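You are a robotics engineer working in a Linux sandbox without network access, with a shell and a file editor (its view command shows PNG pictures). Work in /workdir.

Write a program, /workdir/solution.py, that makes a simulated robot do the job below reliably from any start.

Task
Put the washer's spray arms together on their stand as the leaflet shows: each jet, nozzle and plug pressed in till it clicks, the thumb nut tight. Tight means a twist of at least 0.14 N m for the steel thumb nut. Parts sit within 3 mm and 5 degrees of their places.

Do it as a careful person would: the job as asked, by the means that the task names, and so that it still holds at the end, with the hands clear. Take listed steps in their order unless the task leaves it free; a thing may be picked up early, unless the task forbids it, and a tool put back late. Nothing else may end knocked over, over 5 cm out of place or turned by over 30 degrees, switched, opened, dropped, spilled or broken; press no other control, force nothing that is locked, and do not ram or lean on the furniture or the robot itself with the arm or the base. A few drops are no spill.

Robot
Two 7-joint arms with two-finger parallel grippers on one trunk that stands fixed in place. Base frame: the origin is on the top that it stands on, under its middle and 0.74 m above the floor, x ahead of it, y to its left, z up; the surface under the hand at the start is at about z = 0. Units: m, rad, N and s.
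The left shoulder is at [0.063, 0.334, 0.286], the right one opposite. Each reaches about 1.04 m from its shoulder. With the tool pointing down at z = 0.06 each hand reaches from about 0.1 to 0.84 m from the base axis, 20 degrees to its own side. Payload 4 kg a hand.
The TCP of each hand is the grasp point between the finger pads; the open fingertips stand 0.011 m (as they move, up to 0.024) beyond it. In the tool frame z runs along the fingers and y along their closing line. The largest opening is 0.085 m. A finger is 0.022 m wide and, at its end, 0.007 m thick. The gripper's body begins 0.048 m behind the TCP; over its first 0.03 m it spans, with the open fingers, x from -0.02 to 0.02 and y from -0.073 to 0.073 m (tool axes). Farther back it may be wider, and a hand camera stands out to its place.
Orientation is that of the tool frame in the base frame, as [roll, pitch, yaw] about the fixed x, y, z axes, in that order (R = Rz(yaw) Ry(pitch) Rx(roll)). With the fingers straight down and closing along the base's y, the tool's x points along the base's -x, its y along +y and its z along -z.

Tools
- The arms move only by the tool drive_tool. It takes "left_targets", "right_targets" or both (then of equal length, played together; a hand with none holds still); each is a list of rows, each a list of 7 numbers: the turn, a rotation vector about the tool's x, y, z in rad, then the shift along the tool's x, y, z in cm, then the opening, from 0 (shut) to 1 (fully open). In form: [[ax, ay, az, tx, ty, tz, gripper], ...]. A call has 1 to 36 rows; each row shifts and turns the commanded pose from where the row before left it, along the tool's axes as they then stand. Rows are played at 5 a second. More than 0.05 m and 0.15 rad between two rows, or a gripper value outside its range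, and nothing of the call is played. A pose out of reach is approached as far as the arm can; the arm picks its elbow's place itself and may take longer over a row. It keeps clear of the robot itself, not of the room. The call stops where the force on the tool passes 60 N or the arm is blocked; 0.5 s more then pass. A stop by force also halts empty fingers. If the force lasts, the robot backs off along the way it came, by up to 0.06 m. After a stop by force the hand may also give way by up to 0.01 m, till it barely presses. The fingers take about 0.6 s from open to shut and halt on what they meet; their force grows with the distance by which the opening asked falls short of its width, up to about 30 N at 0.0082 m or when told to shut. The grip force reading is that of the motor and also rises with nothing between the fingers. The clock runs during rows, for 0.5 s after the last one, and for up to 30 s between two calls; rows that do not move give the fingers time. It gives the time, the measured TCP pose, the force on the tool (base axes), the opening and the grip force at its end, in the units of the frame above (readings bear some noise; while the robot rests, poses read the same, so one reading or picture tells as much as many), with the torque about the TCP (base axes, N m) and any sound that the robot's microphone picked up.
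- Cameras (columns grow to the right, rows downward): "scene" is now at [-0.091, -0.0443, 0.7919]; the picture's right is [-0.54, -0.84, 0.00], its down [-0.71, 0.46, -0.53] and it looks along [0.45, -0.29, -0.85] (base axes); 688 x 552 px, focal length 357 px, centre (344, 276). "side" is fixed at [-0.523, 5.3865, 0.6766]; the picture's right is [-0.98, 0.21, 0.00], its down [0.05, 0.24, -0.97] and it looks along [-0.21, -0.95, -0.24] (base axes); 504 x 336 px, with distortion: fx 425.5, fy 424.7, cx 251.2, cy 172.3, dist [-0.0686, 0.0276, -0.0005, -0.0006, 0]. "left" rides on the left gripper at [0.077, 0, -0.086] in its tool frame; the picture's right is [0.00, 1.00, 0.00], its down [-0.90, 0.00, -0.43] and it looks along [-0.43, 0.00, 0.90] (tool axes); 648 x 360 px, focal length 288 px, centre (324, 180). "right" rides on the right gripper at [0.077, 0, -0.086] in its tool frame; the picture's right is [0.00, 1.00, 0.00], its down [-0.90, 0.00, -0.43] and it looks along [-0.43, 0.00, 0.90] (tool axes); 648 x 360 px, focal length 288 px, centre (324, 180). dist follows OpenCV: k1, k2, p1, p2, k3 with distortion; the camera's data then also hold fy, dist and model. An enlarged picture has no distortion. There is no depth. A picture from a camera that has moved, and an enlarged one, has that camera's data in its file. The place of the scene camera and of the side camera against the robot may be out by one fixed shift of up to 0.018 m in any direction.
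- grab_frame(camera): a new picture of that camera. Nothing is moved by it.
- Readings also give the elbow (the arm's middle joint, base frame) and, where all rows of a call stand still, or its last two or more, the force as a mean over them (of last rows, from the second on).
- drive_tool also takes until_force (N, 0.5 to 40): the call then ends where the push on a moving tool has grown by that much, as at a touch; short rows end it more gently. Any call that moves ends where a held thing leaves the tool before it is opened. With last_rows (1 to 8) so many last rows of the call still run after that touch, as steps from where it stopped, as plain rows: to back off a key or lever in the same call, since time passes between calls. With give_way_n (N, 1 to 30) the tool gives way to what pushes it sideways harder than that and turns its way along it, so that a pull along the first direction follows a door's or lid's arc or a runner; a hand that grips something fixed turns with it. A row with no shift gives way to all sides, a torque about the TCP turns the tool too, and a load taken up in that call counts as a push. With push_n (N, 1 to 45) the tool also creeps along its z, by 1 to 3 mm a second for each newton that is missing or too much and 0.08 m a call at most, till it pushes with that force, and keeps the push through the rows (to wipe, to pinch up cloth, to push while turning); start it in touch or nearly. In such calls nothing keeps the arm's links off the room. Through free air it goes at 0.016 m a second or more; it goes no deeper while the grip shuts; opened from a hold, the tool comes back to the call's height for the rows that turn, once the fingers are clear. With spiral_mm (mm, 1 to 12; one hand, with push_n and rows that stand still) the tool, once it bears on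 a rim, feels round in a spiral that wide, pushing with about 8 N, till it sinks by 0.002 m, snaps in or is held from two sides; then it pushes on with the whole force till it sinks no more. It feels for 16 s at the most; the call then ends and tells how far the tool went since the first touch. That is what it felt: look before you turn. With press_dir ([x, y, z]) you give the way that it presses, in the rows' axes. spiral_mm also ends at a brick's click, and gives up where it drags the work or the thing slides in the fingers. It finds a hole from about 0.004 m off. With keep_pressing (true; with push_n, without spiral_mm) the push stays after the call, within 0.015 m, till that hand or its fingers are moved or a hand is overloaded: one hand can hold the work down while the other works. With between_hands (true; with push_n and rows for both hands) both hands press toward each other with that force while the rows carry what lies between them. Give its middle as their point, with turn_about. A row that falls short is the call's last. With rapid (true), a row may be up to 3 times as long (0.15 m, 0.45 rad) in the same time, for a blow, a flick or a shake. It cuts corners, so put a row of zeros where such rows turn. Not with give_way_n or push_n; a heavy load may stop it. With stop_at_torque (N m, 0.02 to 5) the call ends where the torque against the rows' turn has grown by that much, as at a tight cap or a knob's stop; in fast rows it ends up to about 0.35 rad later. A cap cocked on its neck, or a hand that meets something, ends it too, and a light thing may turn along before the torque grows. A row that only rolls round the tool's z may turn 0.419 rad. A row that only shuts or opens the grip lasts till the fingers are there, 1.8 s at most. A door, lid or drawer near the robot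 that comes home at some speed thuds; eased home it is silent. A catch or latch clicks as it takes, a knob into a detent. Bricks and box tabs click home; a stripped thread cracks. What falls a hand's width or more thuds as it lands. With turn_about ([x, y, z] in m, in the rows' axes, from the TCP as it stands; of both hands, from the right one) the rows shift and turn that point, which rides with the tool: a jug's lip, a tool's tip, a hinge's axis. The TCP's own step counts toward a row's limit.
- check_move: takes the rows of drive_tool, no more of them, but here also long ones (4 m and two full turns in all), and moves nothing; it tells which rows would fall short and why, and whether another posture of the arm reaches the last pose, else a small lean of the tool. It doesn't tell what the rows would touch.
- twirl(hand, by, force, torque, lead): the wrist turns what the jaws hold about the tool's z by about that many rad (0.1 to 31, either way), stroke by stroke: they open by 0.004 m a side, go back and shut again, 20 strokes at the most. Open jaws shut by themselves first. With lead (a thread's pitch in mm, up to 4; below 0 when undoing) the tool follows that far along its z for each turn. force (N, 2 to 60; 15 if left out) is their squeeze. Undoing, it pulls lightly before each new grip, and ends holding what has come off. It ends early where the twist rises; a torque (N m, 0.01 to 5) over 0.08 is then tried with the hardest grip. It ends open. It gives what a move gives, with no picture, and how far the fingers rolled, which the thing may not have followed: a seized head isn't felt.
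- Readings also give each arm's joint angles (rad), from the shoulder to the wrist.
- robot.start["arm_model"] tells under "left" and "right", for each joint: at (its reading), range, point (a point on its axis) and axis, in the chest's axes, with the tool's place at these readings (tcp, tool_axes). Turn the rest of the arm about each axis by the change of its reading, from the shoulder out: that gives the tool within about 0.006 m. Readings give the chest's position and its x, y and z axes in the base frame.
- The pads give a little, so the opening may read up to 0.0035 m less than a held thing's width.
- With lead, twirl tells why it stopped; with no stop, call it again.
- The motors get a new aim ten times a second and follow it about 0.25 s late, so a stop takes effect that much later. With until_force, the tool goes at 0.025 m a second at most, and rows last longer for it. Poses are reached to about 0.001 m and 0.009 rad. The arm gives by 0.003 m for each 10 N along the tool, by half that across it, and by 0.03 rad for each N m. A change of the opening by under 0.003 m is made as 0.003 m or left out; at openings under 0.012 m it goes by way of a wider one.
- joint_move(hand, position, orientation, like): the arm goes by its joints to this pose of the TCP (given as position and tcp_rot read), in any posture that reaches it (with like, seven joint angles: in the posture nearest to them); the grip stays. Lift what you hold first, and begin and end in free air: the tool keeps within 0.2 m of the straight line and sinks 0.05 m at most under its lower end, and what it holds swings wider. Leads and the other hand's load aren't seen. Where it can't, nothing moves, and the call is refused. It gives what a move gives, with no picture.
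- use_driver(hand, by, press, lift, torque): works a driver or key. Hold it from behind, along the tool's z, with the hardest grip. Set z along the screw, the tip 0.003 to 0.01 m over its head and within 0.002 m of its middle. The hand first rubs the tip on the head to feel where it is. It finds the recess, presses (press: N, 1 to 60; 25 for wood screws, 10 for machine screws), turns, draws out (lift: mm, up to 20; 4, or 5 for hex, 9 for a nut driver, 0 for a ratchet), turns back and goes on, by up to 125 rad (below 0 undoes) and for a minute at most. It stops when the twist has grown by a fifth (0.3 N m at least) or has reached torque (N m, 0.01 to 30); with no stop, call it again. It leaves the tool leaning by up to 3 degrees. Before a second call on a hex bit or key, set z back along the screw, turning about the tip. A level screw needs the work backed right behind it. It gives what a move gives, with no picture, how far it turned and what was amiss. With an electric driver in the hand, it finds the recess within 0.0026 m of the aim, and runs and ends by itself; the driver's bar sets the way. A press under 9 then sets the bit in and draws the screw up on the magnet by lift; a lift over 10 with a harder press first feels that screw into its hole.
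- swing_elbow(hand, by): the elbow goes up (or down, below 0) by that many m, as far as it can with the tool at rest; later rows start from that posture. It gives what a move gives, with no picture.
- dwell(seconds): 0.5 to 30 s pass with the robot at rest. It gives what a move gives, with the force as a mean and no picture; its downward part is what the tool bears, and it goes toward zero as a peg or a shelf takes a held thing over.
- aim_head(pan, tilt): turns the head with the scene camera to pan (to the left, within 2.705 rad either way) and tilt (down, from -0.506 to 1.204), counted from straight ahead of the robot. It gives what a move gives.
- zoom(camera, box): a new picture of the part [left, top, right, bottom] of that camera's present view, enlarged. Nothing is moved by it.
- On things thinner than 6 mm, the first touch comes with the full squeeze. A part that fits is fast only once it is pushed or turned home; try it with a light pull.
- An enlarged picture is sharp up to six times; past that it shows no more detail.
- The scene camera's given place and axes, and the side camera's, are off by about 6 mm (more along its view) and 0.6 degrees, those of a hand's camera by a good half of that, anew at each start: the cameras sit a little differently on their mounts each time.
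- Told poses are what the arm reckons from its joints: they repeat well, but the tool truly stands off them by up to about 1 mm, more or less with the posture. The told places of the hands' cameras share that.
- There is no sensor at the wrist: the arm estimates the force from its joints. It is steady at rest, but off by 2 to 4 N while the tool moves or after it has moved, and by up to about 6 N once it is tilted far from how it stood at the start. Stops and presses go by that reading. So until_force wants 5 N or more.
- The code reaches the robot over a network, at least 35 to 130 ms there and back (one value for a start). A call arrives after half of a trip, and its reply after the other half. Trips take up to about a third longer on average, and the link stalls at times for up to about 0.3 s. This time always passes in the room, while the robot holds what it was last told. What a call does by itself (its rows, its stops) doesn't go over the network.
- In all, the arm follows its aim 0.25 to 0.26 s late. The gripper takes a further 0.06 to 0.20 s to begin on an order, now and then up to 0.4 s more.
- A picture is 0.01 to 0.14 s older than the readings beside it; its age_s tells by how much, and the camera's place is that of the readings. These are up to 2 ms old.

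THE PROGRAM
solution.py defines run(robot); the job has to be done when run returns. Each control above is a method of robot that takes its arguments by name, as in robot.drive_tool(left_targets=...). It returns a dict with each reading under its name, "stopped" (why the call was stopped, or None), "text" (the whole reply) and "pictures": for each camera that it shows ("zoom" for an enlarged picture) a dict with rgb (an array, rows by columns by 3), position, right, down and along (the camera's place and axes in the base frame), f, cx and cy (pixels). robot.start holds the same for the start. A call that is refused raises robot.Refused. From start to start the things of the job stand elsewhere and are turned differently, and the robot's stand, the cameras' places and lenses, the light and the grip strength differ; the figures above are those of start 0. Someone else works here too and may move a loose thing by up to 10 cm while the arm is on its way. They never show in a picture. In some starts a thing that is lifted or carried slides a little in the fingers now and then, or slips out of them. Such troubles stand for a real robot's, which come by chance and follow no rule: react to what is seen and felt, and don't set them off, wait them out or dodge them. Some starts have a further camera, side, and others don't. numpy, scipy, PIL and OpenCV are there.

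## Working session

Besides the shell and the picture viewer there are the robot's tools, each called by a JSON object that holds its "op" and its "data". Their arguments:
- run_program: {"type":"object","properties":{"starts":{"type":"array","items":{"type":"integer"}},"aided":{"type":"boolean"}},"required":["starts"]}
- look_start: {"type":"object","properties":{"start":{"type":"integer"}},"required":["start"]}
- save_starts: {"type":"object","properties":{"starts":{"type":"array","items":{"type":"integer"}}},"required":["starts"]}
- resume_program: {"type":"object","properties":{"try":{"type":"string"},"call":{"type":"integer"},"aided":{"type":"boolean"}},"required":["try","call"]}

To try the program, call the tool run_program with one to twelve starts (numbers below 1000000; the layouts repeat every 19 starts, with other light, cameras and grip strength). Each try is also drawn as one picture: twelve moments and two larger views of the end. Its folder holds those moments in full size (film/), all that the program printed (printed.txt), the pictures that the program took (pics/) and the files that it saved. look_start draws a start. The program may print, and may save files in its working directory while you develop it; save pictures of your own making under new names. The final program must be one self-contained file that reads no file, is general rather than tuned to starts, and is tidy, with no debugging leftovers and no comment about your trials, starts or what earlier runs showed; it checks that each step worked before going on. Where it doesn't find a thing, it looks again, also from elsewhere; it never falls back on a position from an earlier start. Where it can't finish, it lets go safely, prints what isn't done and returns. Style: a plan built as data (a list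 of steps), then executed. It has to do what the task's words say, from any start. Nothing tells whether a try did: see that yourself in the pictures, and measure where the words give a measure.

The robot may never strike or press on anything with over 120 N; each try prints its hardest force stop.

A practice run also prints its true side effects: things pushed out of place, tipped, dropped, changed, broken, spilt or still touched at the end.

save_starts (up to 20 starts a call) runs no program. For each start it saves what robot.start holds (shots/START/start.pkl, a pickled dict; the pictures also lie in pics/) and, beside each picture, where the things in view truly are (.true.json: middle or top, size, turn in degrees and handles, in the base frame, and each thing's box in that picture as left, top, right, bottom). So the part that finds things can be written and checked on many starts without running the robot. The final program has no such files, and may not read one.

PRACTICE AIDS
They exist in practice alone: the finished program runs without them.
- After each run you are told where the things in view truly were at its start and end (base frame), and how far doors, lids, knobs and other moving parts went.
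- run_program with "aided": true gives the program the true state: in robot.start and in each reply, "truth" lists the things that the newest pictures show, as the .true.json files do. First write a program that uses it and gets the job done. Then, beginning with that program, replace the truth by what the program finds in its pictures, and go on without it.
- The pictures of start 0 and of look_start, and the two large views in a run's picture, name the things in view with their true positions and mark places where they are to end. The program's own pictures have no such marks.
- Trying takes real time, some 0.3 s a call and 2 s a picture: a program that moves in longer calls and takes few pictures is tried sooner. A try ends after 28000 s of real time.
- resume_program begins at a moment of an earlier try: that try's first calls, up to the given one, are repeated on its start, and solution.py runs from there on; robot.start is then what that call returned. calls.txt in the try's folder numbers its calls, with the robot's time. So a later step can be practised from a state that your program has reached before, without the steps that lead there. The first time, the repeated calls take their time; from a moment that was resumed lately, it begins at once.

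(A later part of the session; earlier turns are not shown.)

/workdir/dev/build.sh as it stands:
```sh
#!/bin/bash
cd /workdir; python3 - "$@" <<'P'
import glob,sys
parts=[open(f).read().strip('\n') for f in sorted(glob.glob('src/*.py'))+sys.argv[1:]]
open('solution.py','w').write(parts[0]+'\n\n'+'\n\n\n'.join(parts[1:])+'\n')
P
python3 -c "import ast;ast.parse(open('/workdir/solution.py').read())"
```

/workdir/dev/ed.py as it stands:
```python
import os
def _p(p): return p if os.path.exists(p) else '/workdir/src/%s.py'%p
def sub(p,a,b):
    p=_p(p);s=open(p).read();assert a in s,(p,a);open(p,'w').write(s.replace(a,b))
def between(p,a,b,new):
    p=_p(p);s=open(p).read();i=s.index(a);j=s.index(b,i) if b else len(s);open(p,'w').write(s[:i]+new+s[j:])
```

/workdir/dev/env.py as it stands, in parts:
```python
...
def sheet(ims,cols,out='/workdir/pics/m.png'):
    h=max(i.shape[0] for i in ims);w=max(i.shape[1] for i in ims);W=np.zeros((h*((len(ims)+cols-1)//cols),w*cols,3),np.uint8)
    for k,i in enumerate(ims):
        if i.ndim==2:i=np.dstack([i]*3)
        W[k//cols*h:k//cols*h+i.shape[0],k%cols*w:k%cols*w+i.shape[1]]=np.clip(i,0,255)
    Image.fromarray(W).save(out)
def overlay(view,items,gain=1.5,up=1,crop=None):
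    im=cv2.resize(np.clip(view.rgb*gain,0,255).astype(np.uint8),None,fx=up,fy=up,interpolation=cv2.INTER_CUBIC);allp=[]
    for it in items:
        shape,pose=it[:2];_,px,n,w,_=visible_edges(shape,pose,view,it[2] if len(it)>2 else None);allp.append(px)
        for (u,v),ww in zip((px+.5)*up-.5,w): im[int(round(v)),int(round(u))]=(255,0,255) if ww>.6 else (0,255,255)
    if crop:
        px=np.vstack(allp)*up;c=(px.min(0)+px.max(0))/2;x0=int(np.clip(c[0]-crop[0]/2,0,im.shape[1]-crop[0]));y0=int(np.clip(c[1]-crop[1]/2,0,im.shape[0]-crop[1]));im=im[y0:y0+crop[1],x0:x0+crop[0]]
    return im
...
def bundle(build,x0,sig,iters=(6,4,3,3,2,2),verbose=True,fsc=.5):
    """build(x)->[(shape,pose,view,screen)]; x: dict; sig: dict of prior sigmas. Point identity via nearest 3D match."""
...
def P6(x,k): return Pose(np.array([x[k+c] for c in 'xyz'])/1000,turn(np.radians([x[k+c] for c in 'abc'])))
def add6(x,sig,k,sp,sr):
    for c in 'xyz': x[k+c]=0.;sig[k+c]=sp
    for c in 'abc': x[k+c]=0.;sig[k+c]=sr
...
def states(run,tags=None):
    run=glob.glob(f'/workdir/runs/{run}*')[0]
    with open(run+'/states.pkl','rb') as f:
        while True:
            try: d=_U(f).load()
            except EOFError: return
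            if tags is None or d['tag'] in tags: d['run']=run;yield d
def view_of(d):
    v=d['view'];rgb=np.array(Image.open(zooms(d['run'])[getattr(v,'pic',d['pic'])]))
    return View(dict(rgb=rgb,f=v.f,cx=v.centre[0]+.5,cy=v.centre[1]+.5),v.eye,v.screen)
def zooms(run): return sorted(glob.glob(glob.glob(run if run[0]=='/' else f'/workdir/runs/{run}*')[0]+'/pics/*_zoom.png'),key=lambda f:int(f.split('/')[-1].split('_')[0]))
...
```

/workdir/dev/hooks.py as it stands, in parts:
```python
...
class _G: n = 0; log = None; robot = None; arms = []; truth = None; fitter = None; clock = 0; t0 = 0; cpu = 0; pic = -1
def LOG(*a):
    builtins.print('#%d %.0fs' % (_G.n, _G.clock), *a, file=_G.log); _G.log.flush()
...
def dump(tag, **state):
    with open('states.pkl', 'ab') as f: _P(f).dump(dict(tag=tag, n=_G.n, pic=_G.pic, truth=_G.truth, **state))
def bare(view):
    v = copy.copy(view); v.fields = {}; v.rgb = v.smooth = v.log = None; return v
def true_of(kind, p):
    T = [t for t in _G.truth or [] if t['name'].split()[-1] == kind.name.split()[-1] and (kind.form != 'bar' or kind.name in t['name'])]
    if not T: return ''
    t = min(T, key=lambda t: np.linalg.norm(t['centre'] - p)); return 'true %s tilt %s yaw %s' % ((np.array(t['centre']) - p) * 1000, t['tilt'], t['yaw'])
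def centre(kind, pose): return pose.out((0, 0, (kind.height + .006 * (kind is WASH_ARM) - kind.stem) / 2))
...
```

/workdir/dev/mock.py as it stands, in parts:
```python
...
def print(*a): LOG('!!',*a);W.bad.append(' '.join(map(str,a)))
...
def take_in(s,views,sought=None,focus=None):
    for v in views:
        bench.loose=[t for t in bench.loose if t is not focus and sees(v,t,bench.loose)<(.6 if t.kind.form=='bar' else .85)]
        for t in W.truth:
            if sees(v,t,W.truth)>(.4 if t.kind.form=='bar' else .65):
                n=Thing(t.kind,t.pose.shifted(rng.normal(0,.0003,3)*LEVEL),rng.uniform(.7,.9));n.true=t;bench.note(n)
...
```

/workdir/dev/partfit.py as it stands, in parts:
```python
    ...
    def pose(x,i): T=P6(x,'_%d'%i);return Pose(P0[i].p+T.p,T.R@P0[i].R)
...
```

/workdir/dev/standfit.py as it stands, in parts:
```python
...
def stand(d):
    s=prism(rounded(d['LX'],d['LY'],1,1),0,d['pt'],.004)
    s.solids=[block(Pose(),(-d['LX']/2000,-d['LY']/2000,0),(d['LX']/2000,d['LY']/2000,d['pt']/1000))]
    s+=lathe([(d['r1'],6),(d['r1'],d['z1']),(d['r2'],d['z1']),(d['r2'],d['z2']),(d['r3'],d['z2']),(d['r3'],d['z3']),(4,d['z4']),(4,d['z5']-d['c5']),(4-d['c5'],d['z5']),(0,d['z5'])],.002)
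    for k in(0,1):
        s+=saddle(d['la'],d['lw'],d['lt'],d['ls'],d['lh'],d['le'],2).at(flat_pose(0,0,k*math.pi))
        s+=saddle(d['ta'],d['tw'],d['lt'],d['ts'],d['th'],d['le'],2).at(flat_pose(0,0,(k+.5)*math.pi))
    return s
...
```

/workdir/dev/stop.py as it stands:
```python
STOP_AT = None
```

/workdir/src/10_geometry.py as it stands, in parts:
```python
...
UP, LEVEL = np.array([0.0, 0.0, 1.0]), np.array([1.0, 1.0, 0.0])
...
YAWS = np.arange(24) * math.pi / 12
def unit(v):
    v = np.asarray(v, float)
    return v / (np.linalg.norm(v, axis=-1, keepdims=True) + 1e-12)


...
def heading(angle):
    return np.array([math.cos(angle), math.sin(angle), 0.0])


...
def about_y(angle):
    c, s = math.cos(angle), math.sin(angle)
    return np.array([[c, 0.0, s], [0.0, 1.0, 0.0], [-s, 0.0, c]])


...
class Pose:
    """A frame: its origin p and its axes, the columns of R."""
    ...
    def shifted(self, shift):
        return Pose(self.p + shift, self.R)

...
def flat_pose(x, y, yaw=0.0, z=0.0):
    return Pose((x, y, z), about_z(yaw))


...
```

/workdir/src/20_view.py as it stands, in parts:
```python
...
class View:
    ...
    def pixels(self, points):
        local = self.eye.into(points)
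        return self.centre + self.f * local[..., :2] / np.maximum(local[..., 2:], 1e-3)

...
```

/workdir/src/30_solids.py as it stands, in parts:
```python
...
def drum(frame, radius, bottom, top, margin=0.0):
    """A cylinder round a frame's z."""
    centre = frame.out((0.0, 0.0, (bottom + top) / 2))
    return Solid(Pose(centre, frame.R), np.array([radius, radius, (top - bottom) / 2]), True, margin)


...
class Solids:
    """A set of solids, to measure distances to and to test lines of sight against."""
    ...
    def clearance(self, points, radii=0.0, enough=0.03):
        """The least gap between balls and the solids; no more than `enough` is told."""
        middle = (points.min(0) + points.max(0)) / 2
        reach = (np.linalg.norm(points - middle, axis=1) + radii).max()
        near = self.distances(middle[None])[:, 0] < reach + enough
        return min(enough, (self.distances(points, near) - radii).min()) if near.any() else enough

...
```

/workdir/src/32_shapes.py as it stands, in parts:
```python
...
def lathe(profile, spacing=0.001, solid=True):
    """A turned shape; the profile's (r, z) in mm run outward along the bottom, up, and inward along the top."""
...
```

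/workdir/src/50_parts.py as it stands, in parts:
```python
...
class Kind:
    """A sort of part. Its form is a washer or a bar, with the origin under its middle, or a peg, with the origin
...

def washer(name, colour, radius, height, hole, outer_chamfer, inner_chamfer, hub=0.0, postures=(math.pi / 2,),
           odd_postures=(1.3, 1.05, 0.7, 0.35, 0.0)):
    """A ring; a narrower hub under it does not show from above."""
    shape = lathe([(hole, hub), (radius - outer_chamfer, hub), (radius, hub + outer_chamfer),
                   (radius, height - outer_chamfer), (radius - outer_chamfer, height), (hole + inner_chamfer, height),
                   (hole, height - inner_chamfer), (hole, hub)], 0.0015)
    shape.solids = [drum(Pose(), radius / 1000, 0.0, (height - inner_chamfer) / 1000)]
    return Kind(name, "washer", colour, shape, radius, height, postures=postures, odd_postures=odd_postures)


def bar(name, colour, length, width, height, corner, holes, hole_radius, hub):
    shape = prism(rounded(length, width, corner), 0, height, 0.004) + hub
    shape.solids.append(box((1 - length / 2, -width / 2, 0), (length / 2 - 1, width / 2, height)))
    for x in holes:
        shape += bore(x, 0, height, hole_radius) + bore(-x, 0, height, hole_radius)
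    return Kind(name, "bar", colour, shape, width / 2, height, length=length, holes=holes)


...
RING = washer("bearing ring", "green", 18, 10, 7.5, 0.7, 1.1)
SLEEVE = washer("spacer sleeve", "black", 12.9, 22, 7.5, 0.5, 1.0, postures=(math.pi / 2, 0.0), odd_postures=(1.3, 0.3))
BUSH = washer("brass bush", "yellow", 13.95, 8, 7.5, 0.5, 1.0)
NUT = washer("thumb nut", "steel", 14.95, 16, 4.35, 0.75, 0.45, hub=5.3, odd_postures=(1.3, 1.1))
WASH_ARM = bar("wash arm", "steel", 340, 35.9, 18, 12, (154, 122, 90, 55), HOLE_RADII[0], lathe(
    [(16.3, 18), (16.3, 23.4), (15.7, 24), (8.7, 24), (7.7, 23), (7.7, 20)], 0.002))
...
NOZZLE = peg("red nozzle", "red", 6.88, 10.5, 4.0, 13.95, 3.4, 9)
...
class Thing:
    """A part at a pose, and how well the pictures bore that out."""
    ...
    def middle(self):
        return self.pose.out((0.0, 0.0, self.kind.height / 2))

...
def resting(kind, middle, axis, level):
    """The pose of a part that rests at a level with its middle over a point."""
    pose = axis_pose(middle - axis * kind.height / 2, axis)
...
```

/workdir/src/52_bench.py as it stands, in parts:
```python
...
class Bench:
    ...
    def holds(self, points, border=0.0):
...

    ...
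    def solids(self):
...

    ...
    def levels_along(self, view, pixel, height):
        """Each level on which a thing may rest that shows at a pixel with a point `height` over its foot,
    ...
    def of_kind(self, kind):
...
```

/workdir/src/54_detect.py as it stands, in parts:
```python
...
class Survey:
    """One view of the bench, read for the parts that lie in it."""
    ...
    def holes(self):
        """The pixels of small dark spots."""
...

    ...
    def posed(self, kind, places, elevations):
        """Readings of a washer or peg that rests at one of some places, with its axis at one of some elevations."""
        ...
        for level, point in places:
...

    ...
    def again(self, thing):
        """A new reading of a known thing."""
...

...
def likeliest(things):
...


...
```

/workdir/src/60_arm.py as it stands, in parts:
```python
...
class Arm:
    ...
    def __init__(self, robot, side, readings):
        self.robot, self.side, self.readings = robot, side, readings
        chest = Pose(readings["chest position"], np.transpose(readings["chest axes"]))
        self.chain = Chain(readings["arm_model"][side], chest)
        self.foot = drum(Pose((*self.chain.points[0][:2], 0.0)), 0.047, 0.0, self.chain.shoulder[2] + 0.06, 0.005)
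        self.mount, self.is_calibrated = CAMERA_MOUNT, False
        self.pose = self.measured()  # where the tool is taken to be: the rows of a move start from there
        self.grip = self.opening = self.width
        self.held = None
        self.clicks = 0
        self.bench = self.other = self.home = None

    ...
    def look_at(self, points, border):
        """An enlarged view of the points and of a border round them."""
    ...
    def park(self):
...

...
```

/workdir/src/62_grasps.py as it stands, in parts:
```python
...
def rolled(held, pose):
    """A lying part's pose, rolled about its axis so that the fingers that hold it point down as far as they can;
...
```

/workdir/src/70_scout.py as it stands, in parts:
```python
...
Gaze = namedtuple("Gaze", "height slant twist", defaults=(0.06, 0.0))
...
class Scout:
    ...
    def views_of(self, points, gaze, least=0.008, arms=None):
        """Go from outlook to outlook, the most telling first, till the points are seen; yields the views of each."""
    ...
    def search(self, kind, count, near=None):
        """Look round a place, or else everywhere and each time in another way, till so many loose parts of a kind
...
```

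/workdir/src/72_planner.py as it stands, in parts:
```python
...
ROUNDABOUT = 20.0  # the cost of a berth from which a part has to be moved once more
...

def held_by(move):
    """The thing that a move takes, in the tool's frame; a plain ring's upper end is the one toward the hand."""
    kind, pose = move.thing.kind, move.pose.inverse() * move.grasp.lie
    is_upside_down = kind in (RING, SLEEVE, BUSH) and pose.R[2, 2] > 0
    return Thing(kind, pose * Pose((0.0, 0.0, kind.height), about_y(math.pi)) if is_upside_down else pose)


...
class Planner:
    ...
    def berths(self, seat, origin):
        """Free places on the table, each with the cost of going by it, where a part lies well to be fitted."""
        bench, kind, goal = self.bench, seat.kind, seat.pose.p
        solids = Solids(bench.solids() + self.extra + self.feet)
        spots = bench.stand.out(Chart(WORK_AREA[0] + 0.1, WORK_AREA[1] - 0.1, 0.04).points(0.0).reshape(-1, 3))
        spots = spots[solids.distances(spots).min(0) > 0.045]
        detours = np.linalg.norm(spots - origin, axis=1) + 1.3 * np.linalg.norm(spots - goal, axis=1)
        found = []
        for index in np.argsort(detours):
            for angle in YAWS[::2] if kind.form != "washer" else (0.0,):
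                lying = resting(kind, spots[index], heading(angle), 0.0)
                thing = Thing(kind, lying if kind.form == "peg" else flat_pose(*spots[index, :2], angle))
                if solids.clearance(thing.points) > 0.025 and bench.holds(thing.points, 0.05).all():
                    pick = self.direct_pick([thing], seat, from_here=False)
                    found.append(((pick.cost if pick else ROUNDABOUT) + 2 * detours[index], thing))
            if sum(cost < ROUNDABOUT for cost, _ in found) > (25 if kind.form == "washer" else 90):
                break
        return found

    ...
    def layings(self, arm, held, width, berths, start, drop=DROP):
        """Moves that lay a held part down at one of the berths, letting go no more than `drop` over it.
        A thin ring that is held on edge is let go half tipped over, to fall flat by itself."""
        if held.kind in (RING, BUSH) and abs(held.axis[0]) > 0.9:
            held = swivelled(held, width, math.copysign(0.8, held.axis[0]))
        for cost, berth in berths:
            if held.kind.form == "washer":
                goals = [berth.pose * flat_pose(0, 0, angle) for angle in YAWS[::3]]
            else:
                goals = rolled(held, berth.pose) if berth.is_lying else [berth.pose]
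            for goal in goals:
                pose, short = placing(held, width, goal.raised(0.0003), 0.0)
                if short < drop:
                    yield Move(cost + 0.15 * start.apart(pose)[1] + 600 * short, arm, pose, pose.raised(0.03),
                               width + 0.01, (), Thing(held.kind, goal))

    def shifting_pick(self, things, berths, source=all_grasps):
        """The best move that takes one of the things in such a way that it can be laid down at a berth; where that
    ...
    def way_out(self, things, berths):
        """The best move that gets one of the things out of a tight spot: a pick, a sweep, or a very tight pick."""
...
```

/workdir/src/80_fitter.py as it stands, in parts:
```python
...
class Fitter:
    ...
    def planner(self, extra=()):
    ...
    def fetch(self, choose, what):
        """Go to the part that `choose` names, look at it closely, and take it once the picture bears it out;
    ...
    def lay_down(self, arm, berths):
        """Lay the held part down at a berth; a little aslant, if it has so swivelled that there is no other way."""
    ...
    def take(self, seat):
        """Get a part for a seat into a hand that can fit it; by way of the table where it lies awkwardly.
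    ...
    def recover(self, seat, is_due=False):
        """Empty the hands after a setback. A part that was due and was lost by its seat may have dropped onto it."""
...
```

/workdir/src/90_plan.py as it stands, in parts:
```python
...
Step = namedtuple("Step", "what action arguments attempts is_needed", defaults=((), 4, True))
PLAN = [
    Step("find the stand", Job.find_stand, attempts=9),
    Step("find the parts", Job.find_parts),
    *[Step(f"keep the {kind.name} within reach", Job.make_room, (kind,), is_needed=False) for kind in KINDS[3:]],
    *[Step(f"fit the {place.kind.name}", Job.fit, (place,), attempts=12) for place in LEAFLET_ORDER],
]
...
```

```bash
cd /workdir && cp dev/exp.py dev/exp_grasp.py && cat > /tmp/e.py <<'E'
exec(open('dev/ed.py').read())
sub('72_planner','''            for angle in YAWS[::2] if kind.form != "washer" else (0.0,):
                lying = resting(kind, spots[index], heading(angle), 0.0)
                thing = Thing(kind, lying if kind.form == "peg" else flat_pose(*spots[index, :2], angle))
''','''            for thing in laid_out(kind, spots[index]):
''')
sub('72_planner','''def held_by(move):''','''def laid_out(kind, spot):
    """The ways in which a part may be laid down at a spot; a nut also on its rim, by which it is turned over."""
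    flat = [flat_pose(*spot[:2], angle) for angle in (YAWS[::2] if kind.form == "bar" else [0.0])]
    lying = [resting(kind, spot, heading(angle), 0.0) for angle in YAWS[::2]]
    return [Thing(kind, pose) for pose in (lying if kind.form == "peg" else flat + lying * (kind is NUT))]


def held_by(move):''')
sub('72_planner','''            if held.kind.form == "washer":
                goals = [berth.pose * flat_pose(0, 0, angle) for angle in YAWS[::3]]
            else:
                goals = rolled(held, berth.pose) if berth.is_lying else [berth.pose]
            for goal in goals:
''','''            turns = YAWS[::3] if held.kind.form == "washer" else [0.0]
            for goal in rolled(held, berth.pose) if berth.is_lying else [berth.pose * flat_pose(0, 0, a) for a in turns]:
''')
sub('50_parts','hub=5.3, odd_postures=(1.3, 1.1))','hub=5.3, odd_postures=(1.3, 1.1, 0.0, -math.pi / 2))')
E
python3 /tmp/e.py; cat > dev/exp.py <<'E'
# experiment: turn the nut over; lay a nozzle by the other arm's foot
def _snap(arm, thing, tag):
    v = arm.look_at(thing.points, 0.015); dump(tag, view=bare(v), bench=arm.bench, thing=thing); LOG('SNAP', tag, _G.pic, true_of(thing.kind, centre(thing.kind, thing.pose)))
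def _flip(job):
    f = job.fitter; b = f.bench; seat = job.seat = next(s for s in job.seats.values() if s.kind is NUT)
    B = f.planner().berths(seat, b.of_kind(NUT)[0].middle)
    rim = [(c - ROUNDABOUT, t) for c, t in B if t.is_lying]
    over = [(c, Thing(NUT, t.pose * Pose((0, 0, NUT.height), about_y(math.pi)))) for c, t in B if not t.is_lying]
    for berths in (rim, over):
        arm = f.fetch(lambda: f.planner().shifting_pick(b.of_kind(NUT), berths), 'nut')
        f.lay_down(arm, berths); _snap(arm, b.loose[-1], 'snap')
    t = b.loose.pop(); arm.park()
    for g in (Gaze(0.36), Gaze(0.25, 0.8), Gaze(0.45)):
        for views in job.scout.views_of(t.middle[None], g): job.scout.take_in(views, NUT); LOG('SEEN', [(x.merit, x.axis) for x in b.of_kind(NUT)])
    b.loose = [x for x in b.loose if x.kind is not NUT] + [t]
    arm = f.take(seat); LOG('TAKEN'); f.lay_down(arm, B); _snap(arm, b.loose[-1], 'snap')
def _foot(job):
    f = job.fitter; b = f.bench; seat = job.seat = next(s for s in job.seats.values() if s.kind is NOZZLE)
    f.recover(seat)
    foot = min((a.foot.pose.p for a in job.arms), key=lambda p: np.linalg.norm(p - b.stand.p))
    for r in (0.066, 0.063, 0.06):
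        berths = [(0.0, Thing(NOZZLE, resting(NOZZLE, foot * LEVEL + r * heading(a), heading(a + s), 0.0))) for a in YAWS for s in (1.57, -1.57)]
        S = Solids(b.solids()); berths = [x for x in berths if S.clearance(x[1].points) > 0.01 and b.holds(x[1].middle, 0.05)]
        if not f.planner().shifting_pick(b.of_kind(NOZZLE), berths): LOG('NO BERTH', r); break
        arm = f.fetch(lambda: f.planner().shifting_pick(b.of_kind(NOZZLE), berths), 'nozzle')
        f.lay_down(arm, berths); t = b.loose.pop(); _snap(arm, t, 'snap'); n = len(b.of_kind(NOZZLE))
        job.scout.search(NOZZLE, n + 1, t.middle); LOG('FOUND', len(b.of_kind(NOZZLE)) - n)
        B = f.planner().berths(seat, t.middle)
        near = lambda: [x for x in b.of_kind(NOZZLE) if np.linalg.norm(x.middle - t.middle) < .1]
        f.lay_down(f.fetch(lambda: f.planner().way_out(near(), B), 'it'), B)
PLAN[2:] = [Step('flip', _flip, (), 1, False), Step('foot', _foot, (), 1, False)]
E
dev/build.sh dev/hooks.py dev/stop.py dev/exp.py
```

```text
(no output)
```

{"op": "run_program", "data": {"starts": [42,38], "aided": true}}

```text
start 42: the program ran to its end; ended at 638 s after 234 calls; force stops 0; side effects: none; picture: runs/052_start42/film.png
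truly, at the start (base frame, m): bearing ring middle [0.566, 0.299, 0.005], turned -34.0 degrees; wide wash arm middle [0.17, 0.15, 0.012], turned 173.0 degrees; spacer sleeve middle [0.323, -0.238, 0.011], turned -90.0 degrees; narrow rinse arm middle [0.286, -0.294, 0.008], turned -94.0 degrees; brass bush middle [0.409, -0.36, 0.004], turned 130.0 degrees; steel thumb nut middle [0.292, -0.441, 0.008], turned -17.0 degrees; red rinse nozzle middle [0.109, -0.216, 0.007], turned 45.0 degrees; red rinse nozzle middle [0.241, -0.229, 0.007], turned -128.0 degrees; blue wash jet middle [0.138, -0.019, 0.009], turned -3.0 degrees; blue wash jet middle [0.424, 0.246, 0.009], turned -11.0 degrees; blue wash jet middle [0.124, 0.221, 0.009], turned -39.0 degrees; orange wash jet middle [0.318, -0.02, 0.015], turned -21.0 degrees; orange wash jet middle [0.355, 0.331, 0.009], turned 11.0 degrees; black end plug middle [0.229, 0.435, 0.009], turned -33.0 degrees; black end plug middle [0.356, 0.409, 0.009], turned -57.0 degrees; leaflet middle [0.543, -0.002, 0.133], turned -97.0 degrees
truly, at the end (base frame, m): bearing ring middle [0.566, 0.299, 0.005], turned -34.0 degrees; wide wash arm middle [0.17, 0.15, 0.012], turned 173.0 degrees; spacer sleeve middle [0.323, -0.238, 0.011], turned -90.0 degrees; narrow rinse arm middle [0.286, -0.294, 0.008], turned -94.0 degrees; brass bush middle [0.409, -0.36, 0.004], turned 130.0 degrees; steel thumb nut middle [0.565, -0.364, 0.015], turned 120.0 degrees; red rinse nozzle middle [0.11, -0.412, 0.007], turned -104.0 degrees; red rinse nozzle middle [0.4, 0.154, 0.007], turned 180.0 degrees; red rinse nozzle middle [0.102, -0.282, 0.007], turned 45.0 degrees; red rinse nozzle middle [0.486, -0.285, 0.007], turned 0.0 degrees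; blue wash jet middle [0.138, -0.019, 0.009], turned -3.0 degrees; blue wash jet middle [0.225, -0.062, 0.015], turned 2.0 degrees; blue wash jet middle [0.424, 0.246, 0.009], turned -11.0 degrees; blue wash jet middle [0.124, 0.221, 0.009], turned -39.0 degrees; orange wash jet middle [0.318, -0.02, 0.015], turned -21.0 degrees; orange wash jet middle [0.355, 0.331, 0.009], turned 11.0 degrees
#39 counts [1, 1, 1, 1, 1, 1, 2, 2, 4, 4] 2
#156 flip: the thumb nut cannot be held so that it fits
#213 foot: there is no way to lay down the red nozzle
#225 The spray arms are put together.

start 38: the program ran to its end; ended at 626 s after 187 calls; force stops 0; side effects: none; picture: runs/052_start38/film.png
truly, at the start (base frame, m): bearing ring middle [0.367, 0.009, 0.005], turned -168.0 degrees; wide wash arm middle [0.34, -0.239, 0.012], turned 12.0 degrees; spacer sleeve middle [0.504, -0.488, 0.011], turned 62.0 degrees; narrow rinse arm middle [0.13, -0.498, 0.008], turned 141.0 degrees; brass bush middle [0.397, -0.88, 0.004], turned -20.0 degrees; steel thumb nut middle [0.605, -0.815, 0.008], turned 159.0 degrees; red rinse nozzle middle [0.3, -0.622, 0.007], turned -102.0 degrees; red rinse nozzle middle [0.419, -0.417, 0.013], turned 101.0 degrees; red rinse nozzle middle [0.364, -0.627, 0.007], turned -66.0 degrees; blue wash jet middle [0.469, -0.112, 0.009], turned -151.0 degrees; blue wash jet middle [0.355, -0.381, 0.015], turned -18.0 degrees; blue wash jet middle [0.511, 0.023, 0.009], turned -102.0 degrees; blue wash jet middle [0.517, -0.112, 0.009], turned -55.0 degrees; orange wash jet middle [0.158, -0.127, 0.009], turned -36.0 degrees; orange wash jet middle [0.202, -0.346, 0.009], turned 114.0 degrees; black end plug middle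 [0.575, -0.102, 0.009], turned 74.0 degrees
truly, at the end (base frame, m): bearing ring middle [0.367, 0.009, 0.005], turned -168.0 degrees; wide wash arm middle [0.34, -0.239, 0.012], turned 12.0 degrees; spacer sleeve middle [0.504, -0.488, 0.011], turned 62.0 degrees; narrow rinse arm middle [0.13, -0.498, 0.008], turned 141.0 degrees; steel thumb nut middle [0.463, -0.65, 0.008], turned -117.0 degrees; red rinse nozzle middle [0.3, -0.622, 0.007], turned -102.0 degrees; red rinse nozzle middle [0.419, -0.417, 0.013], turned 101.0 degrees; red rinse nozzle middle [0.364, -0.627, 0.007], turned -66.0 degrees; blue wash jet middle [0.469, -0.112, 0.009], turned -151.0 degrees; blue wash jet middle [0.355, -0.381, 0.015], turned -18.0 degrees; blue wash jet middle [0.511, 0.023, 0.009], turned -102.0 degrees; blue wash jet middle [0.517, -0.112, 0.009], turned -55.0 degrees; orange wash jet middle [0.158, -0.127, 0.009], turned -36.0 degrees; orange wash jet middle [0.202, -0.346, 0.009], turned 114.0 degrees; black end plug middle [0.575, -0.102, 0.009], turned 74.0 degrees; black end plug middle [0.583, -0.233, 0.009], turned -23.0 degrees
#28 counts [1, 1, 1, 1, 1, 1, 2, 2, 4, 4] 2
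#187 The spray arms are put together.
```

```bash
cd /workdir && for s in 42 38; do awk '/STEP flip/{p=1} p' runs/052_start$s/log.txt | grep -v 'survey pic.*boards 2 $' | grep -v -e travel -e berths | cut -c1-160; echo; done
```

```text
#39 169s STEP flip  real 176 cpu 84
#45 202s   survey pic 22 4.6s loose 18 boards 2 ['m0.79 [0.6 1.5 0.7] true [-0.1 -1.8 -0.4] tilt 0 yaw -17.0']
#48 211s  feel short 0.3 F [-0.4  1.1 -1.2] w 40.4
#50 213s  gripped thumb nut -0.52 cost 0.52 w 30.0
#54 225s  feel short 1.6 F [-1.7  0.3  1.8] w 29.2
#56 227s  laid down [ 170.  -360.    14.9]
#57 227s SNAP snap 23 true [1.2 0.1 0.1] tilt 90 yaw -120.0
#64 249s   survey pic 24 2.7s loose 18 boards 2 ['m0.61 [-0.2  1.6 -0.8] true [ 1.4 -1.5  0.8] tilt 90 yaw -120.0']
#67 258s  feel short 0.2 F [ 0.1 -1.1  1.6] w 40.4
#69 260s  gripped thumb nut -0.52 cost 0.42 w 29.2
#69 260s REFUSED joint_move it found no way there; nothing moved
#74 274s  feel short 0.8 F [-2.4  0.6  0. ] w 29.2
#76 275s  laid down [ 250. -240.    8.]
#77 275s SNAP snap 25 true [-0.5 -1.   0. ] tilt 180 yaw 14.0
#82 290s SEEN [(0.7083692134673161, array([-0., -0.,  1.]))]
#85 298s SEEN [(0.4874590819136647, array([ 1. , -0.1, -0.1])), (0.7057404135193582, array([-0.,  0.,  1.])), (0.5254961760608089, array([-0. , -1. , -0.1]))]
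#90 329s   survey pic 30 2.9s loose 18 boards 2 ['m0.68 [-0.8  0.6 -2.2] true [ 0.3 -1.6  2.2] tilt 180 yaw 14.0']
#93 340s  feel short 0.6 F [ 0.6 -1.1  1.9] w 40.4
#95 342s  gripped thumb nut -0.52 cost 0.52 w 28.8
#96 345s REFUSED joint_move it found no way there; nothing moved
#97 351s REFUSED joint_move it found no way there; nothing moved
#101 359s  feel short 0.2 F [-0.5 -0.2  1. ] w 28.8
#103 361s  laid down [ 250.  -320.    14.9]
#108 380s   survey pic 31 3.3s loose 18 boards 2 ['m0.70 [ 9.1 -8.5  2.3] true [-5.8 -3.6 -2.3] tilt 90 yaw 121.0']
#112 394s   survey pic 32 2.0s loose 18 boards 2 ['m0.67 [-9.7 -5.9 -0.3] true [ 3.9  2.3 -2. ] tilt 90 yaw 121.0']
#116 407s   survey pic 33 2.0s loose 18 boards 2 ['m0.71 [1.5 1.1 1.2] true [ 2.4  1.3 -3.2] tilt 90 yaw 121.0']
#119 415s  feel short 0.1 F [ 2.3 -1.5  1.6] w 43.2
#121 418s  gripped thumb nut 0.00 cost 0.22 w 30.0
#124 421s  feel short 3.1 F [-0.5  0.3  6.3] w 30.0
#126 423s  laid down [ 290.  -320.    14.9]
#130 430s   survey pic 34 2.2s loose 18 boards 2 ['m0.48 [-4.6 -5.5  0.4] true [ 8.9  5.4 -0.3] tilt 90 yaw 121.0']
#134 439s  feel short 0.9 F [-0.3  0.5  2.1] w 42.8
#136 441s  gripped thumb nut 0.00 cost 0.01 w 29.6
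#139 445s  feel short 1.5 F [0.1 1.5 2. ] w 29.6
#141 447s  laid down [ 250.  -320.    14.9]
#145 455s   survey pic 35 2.4s loose 18 boards 2 ['m0.60 [5.5 3.7 3.7] true [ 2.8  1.3 -3.6] tilt 90 yaw 121.0']
#149 464s  feel short 0.1 F [-0.1  0.2  1.2] w 43.2
#151 467s  gripped thumb nut 0.00 cost 0.20 w 29.6
#154 470s  feel short 3.1 F [-2.6  0.4  7.1] w 29.6
#156 472s  laid down [ 290.  -320.    14.9]
#156 472s !! flip: the thumb nut cannot be held so that it fits
#156 472s STEP foot  real 493 cpu 195
#163 496s   survey pic 36 0.9s loose 18 boards 2 ['m0.96 [-0.  -1.4  0.4] true [ 0.4  0.1 -0.1] tilt 90 yaw -128.0']
#167 502s  feel short 0.9 F [-0.9  0.3  1.7] w 35.2
#169 504s  gripped red nozzle 0.27 cost 0.95 w 22.8
#170 516s REFUSED joint_move it found no way there; nothing moved
#170 516s REFUSED joint_move it found no way there; nothing moved
#171 518s REFUSED joint_move it found no way there; nothing moved
#175 524s  feel short 0.3 F [-1.  -0.4 -0.5] w 22.8
#177 526s  laid down [-167.9 -232.3    6.9]
#178 526s SNAP snap 37 true [-1.5 -1.9  0.1] tilt 90 yaw 45.0
#178 526s  search red nozzle 4 [ 0.1 -0.3  0. ]
#182 536s FOUND 1
#186 549s   survey pic 40 0.7s loose 18 boards 2 ['m0.92 [-0.5  0.1 -0. ] true [ 0.1 -0.5  0.1] tilt 90 yaw 45.0']
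#190 554s  feel short 0.3 F [-0.6 -0.8  0.8] w 26.0
#192 556s  gripped red nozzle 0.66 cost 0.74 w 14.0
#196 566s  feel short 0.4 F [-1.  -0.8  0.4] w 14.0
#198 568s  laid down [130.  200.    6.9]
#204 589s   survey pic 41 0.8s loose 18 boards 2 ['m0.92 [ 0.4 -0.   0.2] true [ 0.4 -0.1  0.1] tilt 90 yaw -18.0']
#208 599s  feel short 0.9 F [-1.  -0.9  0.8] w 35.6
#210 601s  gripped red nozzle 0.52 cost 1.12 w 22.8
#211 603s REFUSED joint_move it found no way there; nothing moved
#212 607s REFUSED joint_move it found no way there; nothing moved
#213 609s REFUSED joint_move it found no way there; nothing moved
#213 609s !! foot: there is no way to lay down the red nozzle
#213 609s STEP take the hands away  real 632 cpu 231
#220 624s  feel short 0.4 F [-2.6  0.1  3.1] w 22.8
#222 626s  laid down [ 210.  -240.     6.9]
#225 638s !! The spray arms are put together.
#225 638s END real 661 cpu 237

#38 126s STEP flip  real 143 cpu 70
#44 158s   survey pic 20 4.1s loose 18 boards 2 ['m0.78 [-2.6  1.5  0.3] true [ 2.6  0.2 -0.3] tilt 0 yaw 159.0']
#47 167s  feel short 0.3 F [2.2 1.7 2.1] w 41.0
#49 169s  gripped thumb nut -0.52 cost 0.52 w 29.6
#53 187s  feel short 1.9 F [1.6 1.8 6.7] w 29.6
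#55 189s  laid down [  90.  -200.    14.9]
#56 189s SNAP snap 21 true [-4.   2.9  0.1] tilt 90 yaw -30.0
#63 202s   survey pic 22 6.7s loose 18 boards 2 ['m0.57 [-5.3  1.7  1.1] true [ 1.3  1.2 -1.1] tilt 90 yaw -30.0']
#68 223s   survey pic 23 6.8s loose 20 boards 2 ['m0.59 [-0.7 -0.5 -0. ] true [ 2.   1.7 -1. ] tilt 90 yaw -30.0']
#73 242s   survey pic 24 4.6s loose 20 boards 2 ['m0.67 [3.8 6.1 0.9] true [-1.8 -4.4 -1.9] tilt 90 yaw -30.0']
#77 254s  feel short 0.8 F [ 0.  -0.1 -0.1] w 42.9
#79 256s  gripped thumb nut -0.52 cost 0.42 w 28.9
#85 268s  feel short 0.5 F [3.9 2.  2.5] w 28.9
#87 269s  laid down [  90. -200.    8.]
#88 269s SNAP snap 25 true [1.  0.9 0. ] tilt 180 yaw -120.0
#92 281s SEEN [(np.float64(0.5379071962682159), array([1. , 0. , 0.2])), (np.float64(0.5390788995753408), array([1. , 0. , 0.1])), (0.6837943567737916, array([-
#95 308s SEEN [(np.float64(0.5379071962682159), array([1. , 0. , 0.2])), (0.539793197500269, array([-1.,  0.,  0.])), (0.48286808370519285, array([1. , 0. , 0.2
#98 329s SEEN [(np.float64(0.5379071962682159), array([1. , 0. , 0.2])), (0.48286808370519285, array([1. , 0. , 0.2])), (0.500315383481913, array([1. , 0. , 0.2
#102 360s   survey pic 32 3.6s loose 18 boards 2 ['m0.62 [ 0.2  1.7 -2.4] true [ 0.7 -0.8  2.4] tilt 180 yaw -120.0']
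#106 375s  feel short 0.7 F [1.6 0.2 1.3] w 43.3
#108 377s  gripped thumb nut -0.52 cost 0.56 w 30.0
#113 388s  feel short 0.3 F [-0.1 -2.1 -0.4] w 30.0
#115 390s  laid down [  50.  -280.    14.9]
#122 406s   survey pic 33 5.1s loose 19 boards 2 ['m0.60 [1.9 0.4 1.9] true [ 1.1  2.5 -1.8] tilt 90 yaw 150.0']
#127 422s   survey pic 34 2.2s loose 18 boards 2 []
#127 422s  search thumb nut 2 [ 0.5 -0.7  0. ]
#134 460s   survey pic 37 6.0s loose 22 boards 2 ['m0.62 [-2.1 -4.3  0.4] true [ 1.1  2.4 -1.9] tilt 90 yaw 150.0']
#139 479s   survey pic 38 2.3s loose 22 boards 2 []
#144 501s   survey pic 39 5.2s loose 24 boards 2 ['m0.60 [ 0.1  0.3 -0.4] true [ 1.   2.2 -1.5] tilt 90 yaw 150.0']
#149 512s   survey pic 40 3.8s loose 23 boards 2 []
#149 512s  search thumb nut 7 [ 0.4 -0.6  0. ]
#156 554s   survey pic 43 4.6s loose 26 boards 2 ['m0.61 [-0.2 -0.   0.3] true [ 1.7  2.5 -2.1] tilt 90 yaw 150.0']
#160 572s  feel short 0.6 F [3.3 1.7 2.8] w 42.9
#162 574s  gripped thumb nut -0.52 cost 0.48 w 29.6
#166 590s  feel short 0.5 F [3.4 1.7 2.3] w 29.6
#168 593s  laid down [  90. -280.    8.]
#173 600s   survey pic 44 2.2s loose 26 boards 2 ['m0.66 [2.9 2.7 0.4] true [-0.9 -0.8 -0.4] tilt 0 yaw -116.0']
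#177 606s  feel short 0.7 F [-0.4 -0.2  1.1] w 42.5
#179 608s  gripped thumb nut 0.00 cost 0.05 w 29.3
#179 608s TAKEN
#183 613s  feel short 0.7 F [ 1.4 -0.1  0.6] w 29.3
#185 614s  laid down [  90. -200.    8.]
#186 614s SNAP snap 45 true [-0.  -0.1  0. ] tilt 0 yaw -117.0
#186 614s STEP foot  real 693 cpu 308
#186 614s NO BERTH 0.066
#186 614s STEP take the hands away  real 699 cpu 315
#187 626s !! The spray arms are put together.
#187 626s END real 708 cpu 315
```

```bash
cd /workdir && cat > /tmp/d.py <<'E'
exec(open('dev/env.py').read())
ims=[]
for run,pics in (('052_start42',(22,23,24,25,30,31)),('052_start38',(21,25,32,34,44,45))):
    z=zooms(run)
    for p in pics: ims.append(cv2.resize(np.array(Image.open(z[p])),None,fx=.7,fy=.7,interpolation=cv2.INTER_AREA)*1.15)
sheet(ims,3)
E
python3 /tmp/d.py
```

```text
(no output)
```

View /workdir/pics/m.png

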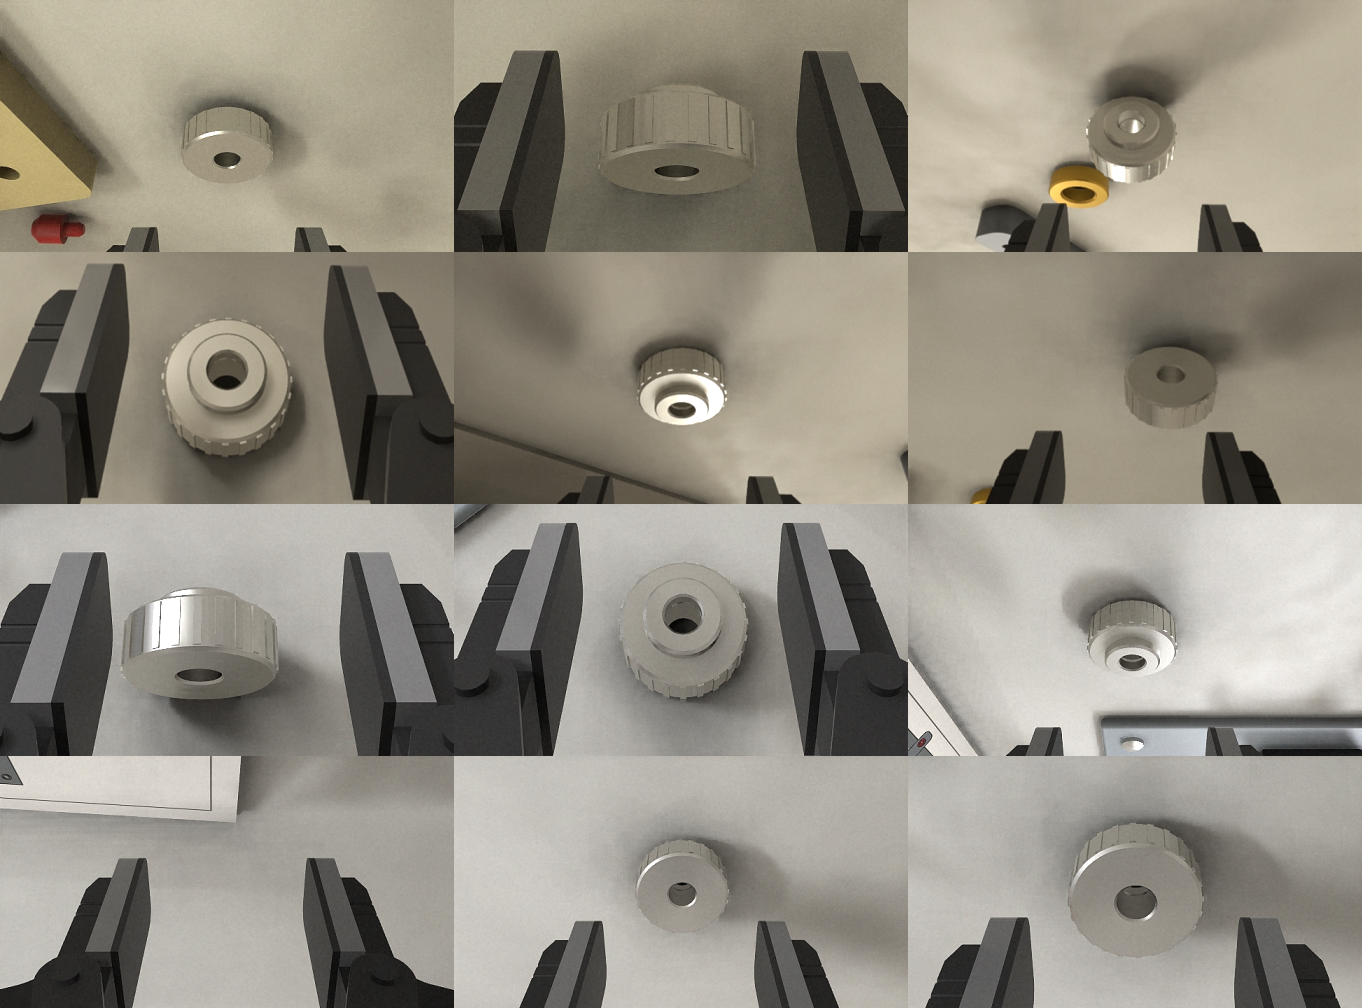

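```bash
cd /workdir && grep -c REFUSED runs/050_*/log.txt | tr '\n' ' '; cat > /tmp/d.py <<'E'
exec(open('dev/env.py').read())
C=[]
for run,pics in (('052_start42',(23,25)),('052_start38',(21,25,45))):
    for d in states(run,('snap',)):
        if d['pic'] in pics:
            t=[x for x in d['truth'] if 'nut' in x['name']][0];th=d['thing']
            C.append((view_of(d),th.pose.shifted(np.array(t['centre'])-th.middle)))
def shape(x):
    R,h,r,c=x['R'],x['h'],x['r'],x['c']
    s=lathe([(4.35,.45),(4.8,0),(r-c,0),(r,c),(r,h),(R-.75,h),(R,h+.75),(R,15.25),(R-.75,16),(4.8,16),(4.35,15.55),(4.35,.45)],0.001)
    s.solids=[drum(Pose(),R/1000,h/1000,.01555),drum(Pose(),r/1000,0.00045,h/1000)]
    return s
x=dict(R=14.95,h=5.3,r=8.8,c=.5);sig=dict(R=.05,h=.5,r=.6,c=.1)
for k in range(len(C)): add6(x,sig,'_%d'%k,1.,1.5)
def build(x):
    s=shape(x);return [(s,Pose(P6(x,'_%d'%k).p+p.p,P6(x,'_%d'%k).R@p.R),v,None) for k,(v,p) in enumerate(C)]
x=bundle(build,x,sig,iters=(14,10,6,4,3,3,2))
sheet([overlay(v,[(s,p)],gain=1.1,crop=(400,300)) for s,p,v,_ in build(x)],3)
E
python3 /tmp/d.py
```

```text
runs/050_start31/log.txt:0 runs/050_start32/log.txt:2 runs/050_start33/log.txt:3 runs/050_start34/log.txt:0 runs/050_start35/log.txt:0 runs/050_start36/log.txt:2 runs/050_start37/log.txt:1 runs/050_start38/log.txt:2 runs/050_start39/log.txt:1 runs/050_start40/log.txt:0 runs/050_start41/log.txt:0 runs/050_start42/log.txt:0 R=14.91(0.03) h=4.70(0.04) r=9.03(0.04) c=0.58(0.06) | rms 0.35 sup 0.70
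```

View /workdir/pics/m.png

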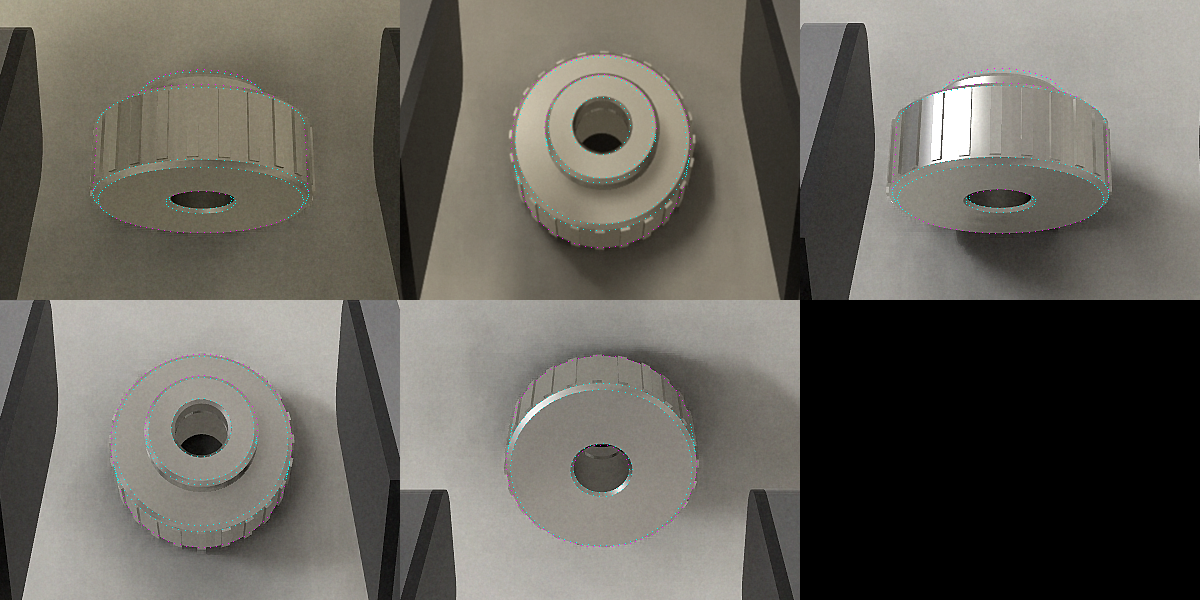

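```bash
cd /workdir && cat > /tmp/e.py <<'E'
exec(open('dev/ed.py').read())
between('50_parts','def washer(','def bar(','''def washer(name, colour, radius, height, hole, outer_chamfer, inner_chamfer, postures=(math.pi / 2,)):
    shape = lathe([(hole, 0), (radius - outer_chamfer, 0), (radius, outer_chamfer), (radius, height - outer_chamfer),
                   (radius - outer_chamfer, height), (hole + inner_chamfer, height), (hole, height - inner_chamfer),
                   (hole, 0)], 0.0015)
    shape.solids = [drum(Pose(), radius / 1000, 0.0, (height - inner_chamfer) / 1000)]
    odd_postures = (1.3, 0.3) if 0.0 in postures else (1.3, 1.05, 0.7, 0.35, 0.0)
    return Kind(name, "washer", colour, shape, radius, height, postures=postures, odd_postures=odd_postures)


def thumb_nut():
    """A knurled disc on a narrower hub."""
    shape = lathe([(4.35, 0.45), (4.8, 0), (8.45, 0), (9, 0.55), (9, 5.1), (14.2, 5.1), (14.95, 5.85), (14.95, 15.25),
                   (14.2, 16), (4.8, 16), (4.35, 15.55), (4.35, 0.45), (4.8, 0)], 0.0015)
    shape.solids = [drum(Pose(), 0.009, 0.0, 0.0051), drum(Pose(), 0.01495, 0.0051, 0.01555)]
    return Kind("thumb nut", "washer", "steel", shape, 14.95, 16, postures=(math.pi / 2, -math.pi / 2),
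                odd_postures=(1.3, 1.1))


''')
sub('50_parts',', postures=(math.pi / 2, 0.0), odd_postures=(1.3, 0.3))',', postures=(math.pi / 2, 0.0))')
between('50_parts','NUT = washer(','WASH_ARM =','NUT = thumb_nut()\n')
sub('60_arm','0.047, 0.0, self.chain.shoulder[2] + 0.06, 0.005)','0.047, 0.0, self.chain.shoulder[2] + 0.06, 0.011)')
E
python3 /tmp/e.py; cat > /tmp/d.py <<'E'
exec(open('dev/env.py').read())
def probe(run,sel):
    seen=set()
    for d in states(run,('survey',)):
        v=d['view'];pic=getattr(v,'pic',d['pic'])
        T=[x for x in d['truth'] or [] if 'nut' in x['name']]
        b=d['bench'];near=b.of_kind(NUT)
        if not sel(d,pic): continue
        c=np.array(T[0]['centre']) if T else near[0].middle if near else None
        if c is None: continue
        view=view_of(d);px=view.pixels(c)
        if not view.holds(px[None],20)[0]: continue
        S=Survey(view,b);H=[h for h in S.holes() if np.linalg.norm(h-px)<.016*S.scale]
        out=[]
        for post in NUT.postures:
            R=[t for h in H for t in S.posed(NUT,b.levels_along(view,h,NUT.height),[post])]
            out.append('%.2f'%likeliest(R).merit if R else '-')
        f=d['focus'];ag=''
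        if f is not None and f.kind is NUT and f.is_lying: a=S.again(f);ag='again %.2f %s'%(a.merit,np.round((a.middle-c)*1000,1))
        print(run,pic,'tilt',T and T[0]['tilt'],'dist %.2f steep %.2f'%(np.linalg.norm(view.eye.p-c),unit(view.eye.p-c)[2]),out,ag,flush=True)
if __name__=='__main__':
    probe('052_start42',lambda d,p:22<=p<=35);probe('052_start38',lambda d,p:20<=p<=45)
E
python3 /tmp/d.py
```

```text
052_start42 22 tilt 0 dist 0.15 steep 0.61 ['0.79', '0.34'] 
052_start42 24 tilt 90 dist 0.15 steep 0.60 ['0.33', '0.39'] again 0.48 [0.4 0.2 0.3]
052_start42 26 tilt 180 dist 0.35 steep 0.99 ['0.68', '0.70'] 
052_start42 27 tilt 180 dist 0.35 steep 0.99 ['0.71', '0.71'] 
052_start42 28 tilt 180 dist 0.45 steep 0.99 ['0.71', '0.74'] 
052_start42 29 tilt 180 dist 0.45 steep 0.99 ['0.70', '0.72'] 
052_start42 30 tilt 180 dist 0.15 steep 0.62 ['0.67', '0.49'] 
052_start42 31 tilt 90 dist 0.16 steep 0.73 ['0.35', '0.24'] again 0.09 [-3.2 12.3 -0.3]
052_start42 32 tilt 90 dist 0.14 steep 0.52 ['0.30', '0.23'] again 0.21 [7.9 3.6 0.5]
052_start42 33 tilt 90 dist 0.16 steep 0.85 ['0.28', '0.30'] again 0.23 [-3.8 -2.1  3.6]
052_start42 34 tilt 90 dist 0.16 steep 0.86 ['0.30', '0.27'] again 0.22 [-3.1 -1.1 -0.5]
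052_start42 35 tilt 90 dist 0.16 steep 0.84 ['0.29', '0.31'] again 0.27 [-6.6 -4.  -1.5]
052_start38 20 tilt 0 dist 0.16 steep 0.61 ['0.80', '0.35'] 
052_start38 22 tilt 90 dist 0.16 steep 0.59 ['0.41', '0.26'] again 0.18 [ 3.6 -2.5 -0.7]
052_start38 23 tilt 90 dist 0.16 steep 0.58 ['0.39', '0.31'] again 0.29 [-3.8 -4.8  1.5]
052_start38 24 tilt 90 dist 0.15 steep 0.60 ['0.47', '0.38'] again 0.18 [-3.5 -3.7 -1.4]
052_start38 26 tilt 180 dist 0.37 steep 0.98 ['0.63', '0.65'] 
052_start38 27 tilt 180 dist 0.37 steep 0.98 ['0.60', '0.59'] 
052_start38 28 tilt 180 dist 0.38 steep 0.66 ['0.49', '0.47'] 
052_start38 29 tilt 180 dist 0.38 steep 0.66 ['0.59', '0.52'] 
052_start38 30 tilt 180 dist 0.46 steep 0.99 ['0.67', '0.70'] 
052_start38 31 tilt 180 dist 0.46 steep 0.99 ['0.69', '0.67'] 
052_start38 32 tilt 180 dist 0.16 steep 0.61 ['0.46', '0.51'] 
052_start38 33 tilt 90 dist 0.16 steep 0.57 ['0.43', '0.41'] again 0.32 [-1.3 -1.1 -2.2]
052_start38 35 tilt 90 dist 0.36 steep 0.98 ['0.35', '0.41'] 
052_start38 36 tilt 90 dist 0.36 steep 0.98 ['0.39', '0.37'] 
052_start38 37 tilt 90 dist 0.16 steep 0.60 ['0.41', '0.35'] again 0.61 [-1.  -2.3  1.8]
052_start38 39 tilt 90 dist 0.16 steep 0.58 ['0.42', '0.29'] again 0.60 [-1.2 -2.5  1.7]
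052_start38 41 tilt 90 dist 0.38 steep 0.93 ['0.37', '0.40'] 
052_start38 43 tilt 90 dist 0.16 steep 0.59 ['0.34', '0.31'] again 0.60 [-1.4 -2.3  1.8]
052_start38 44 tilt 0 dist 0.17 steep 0.88 ['0.67', '0.41'] 
```

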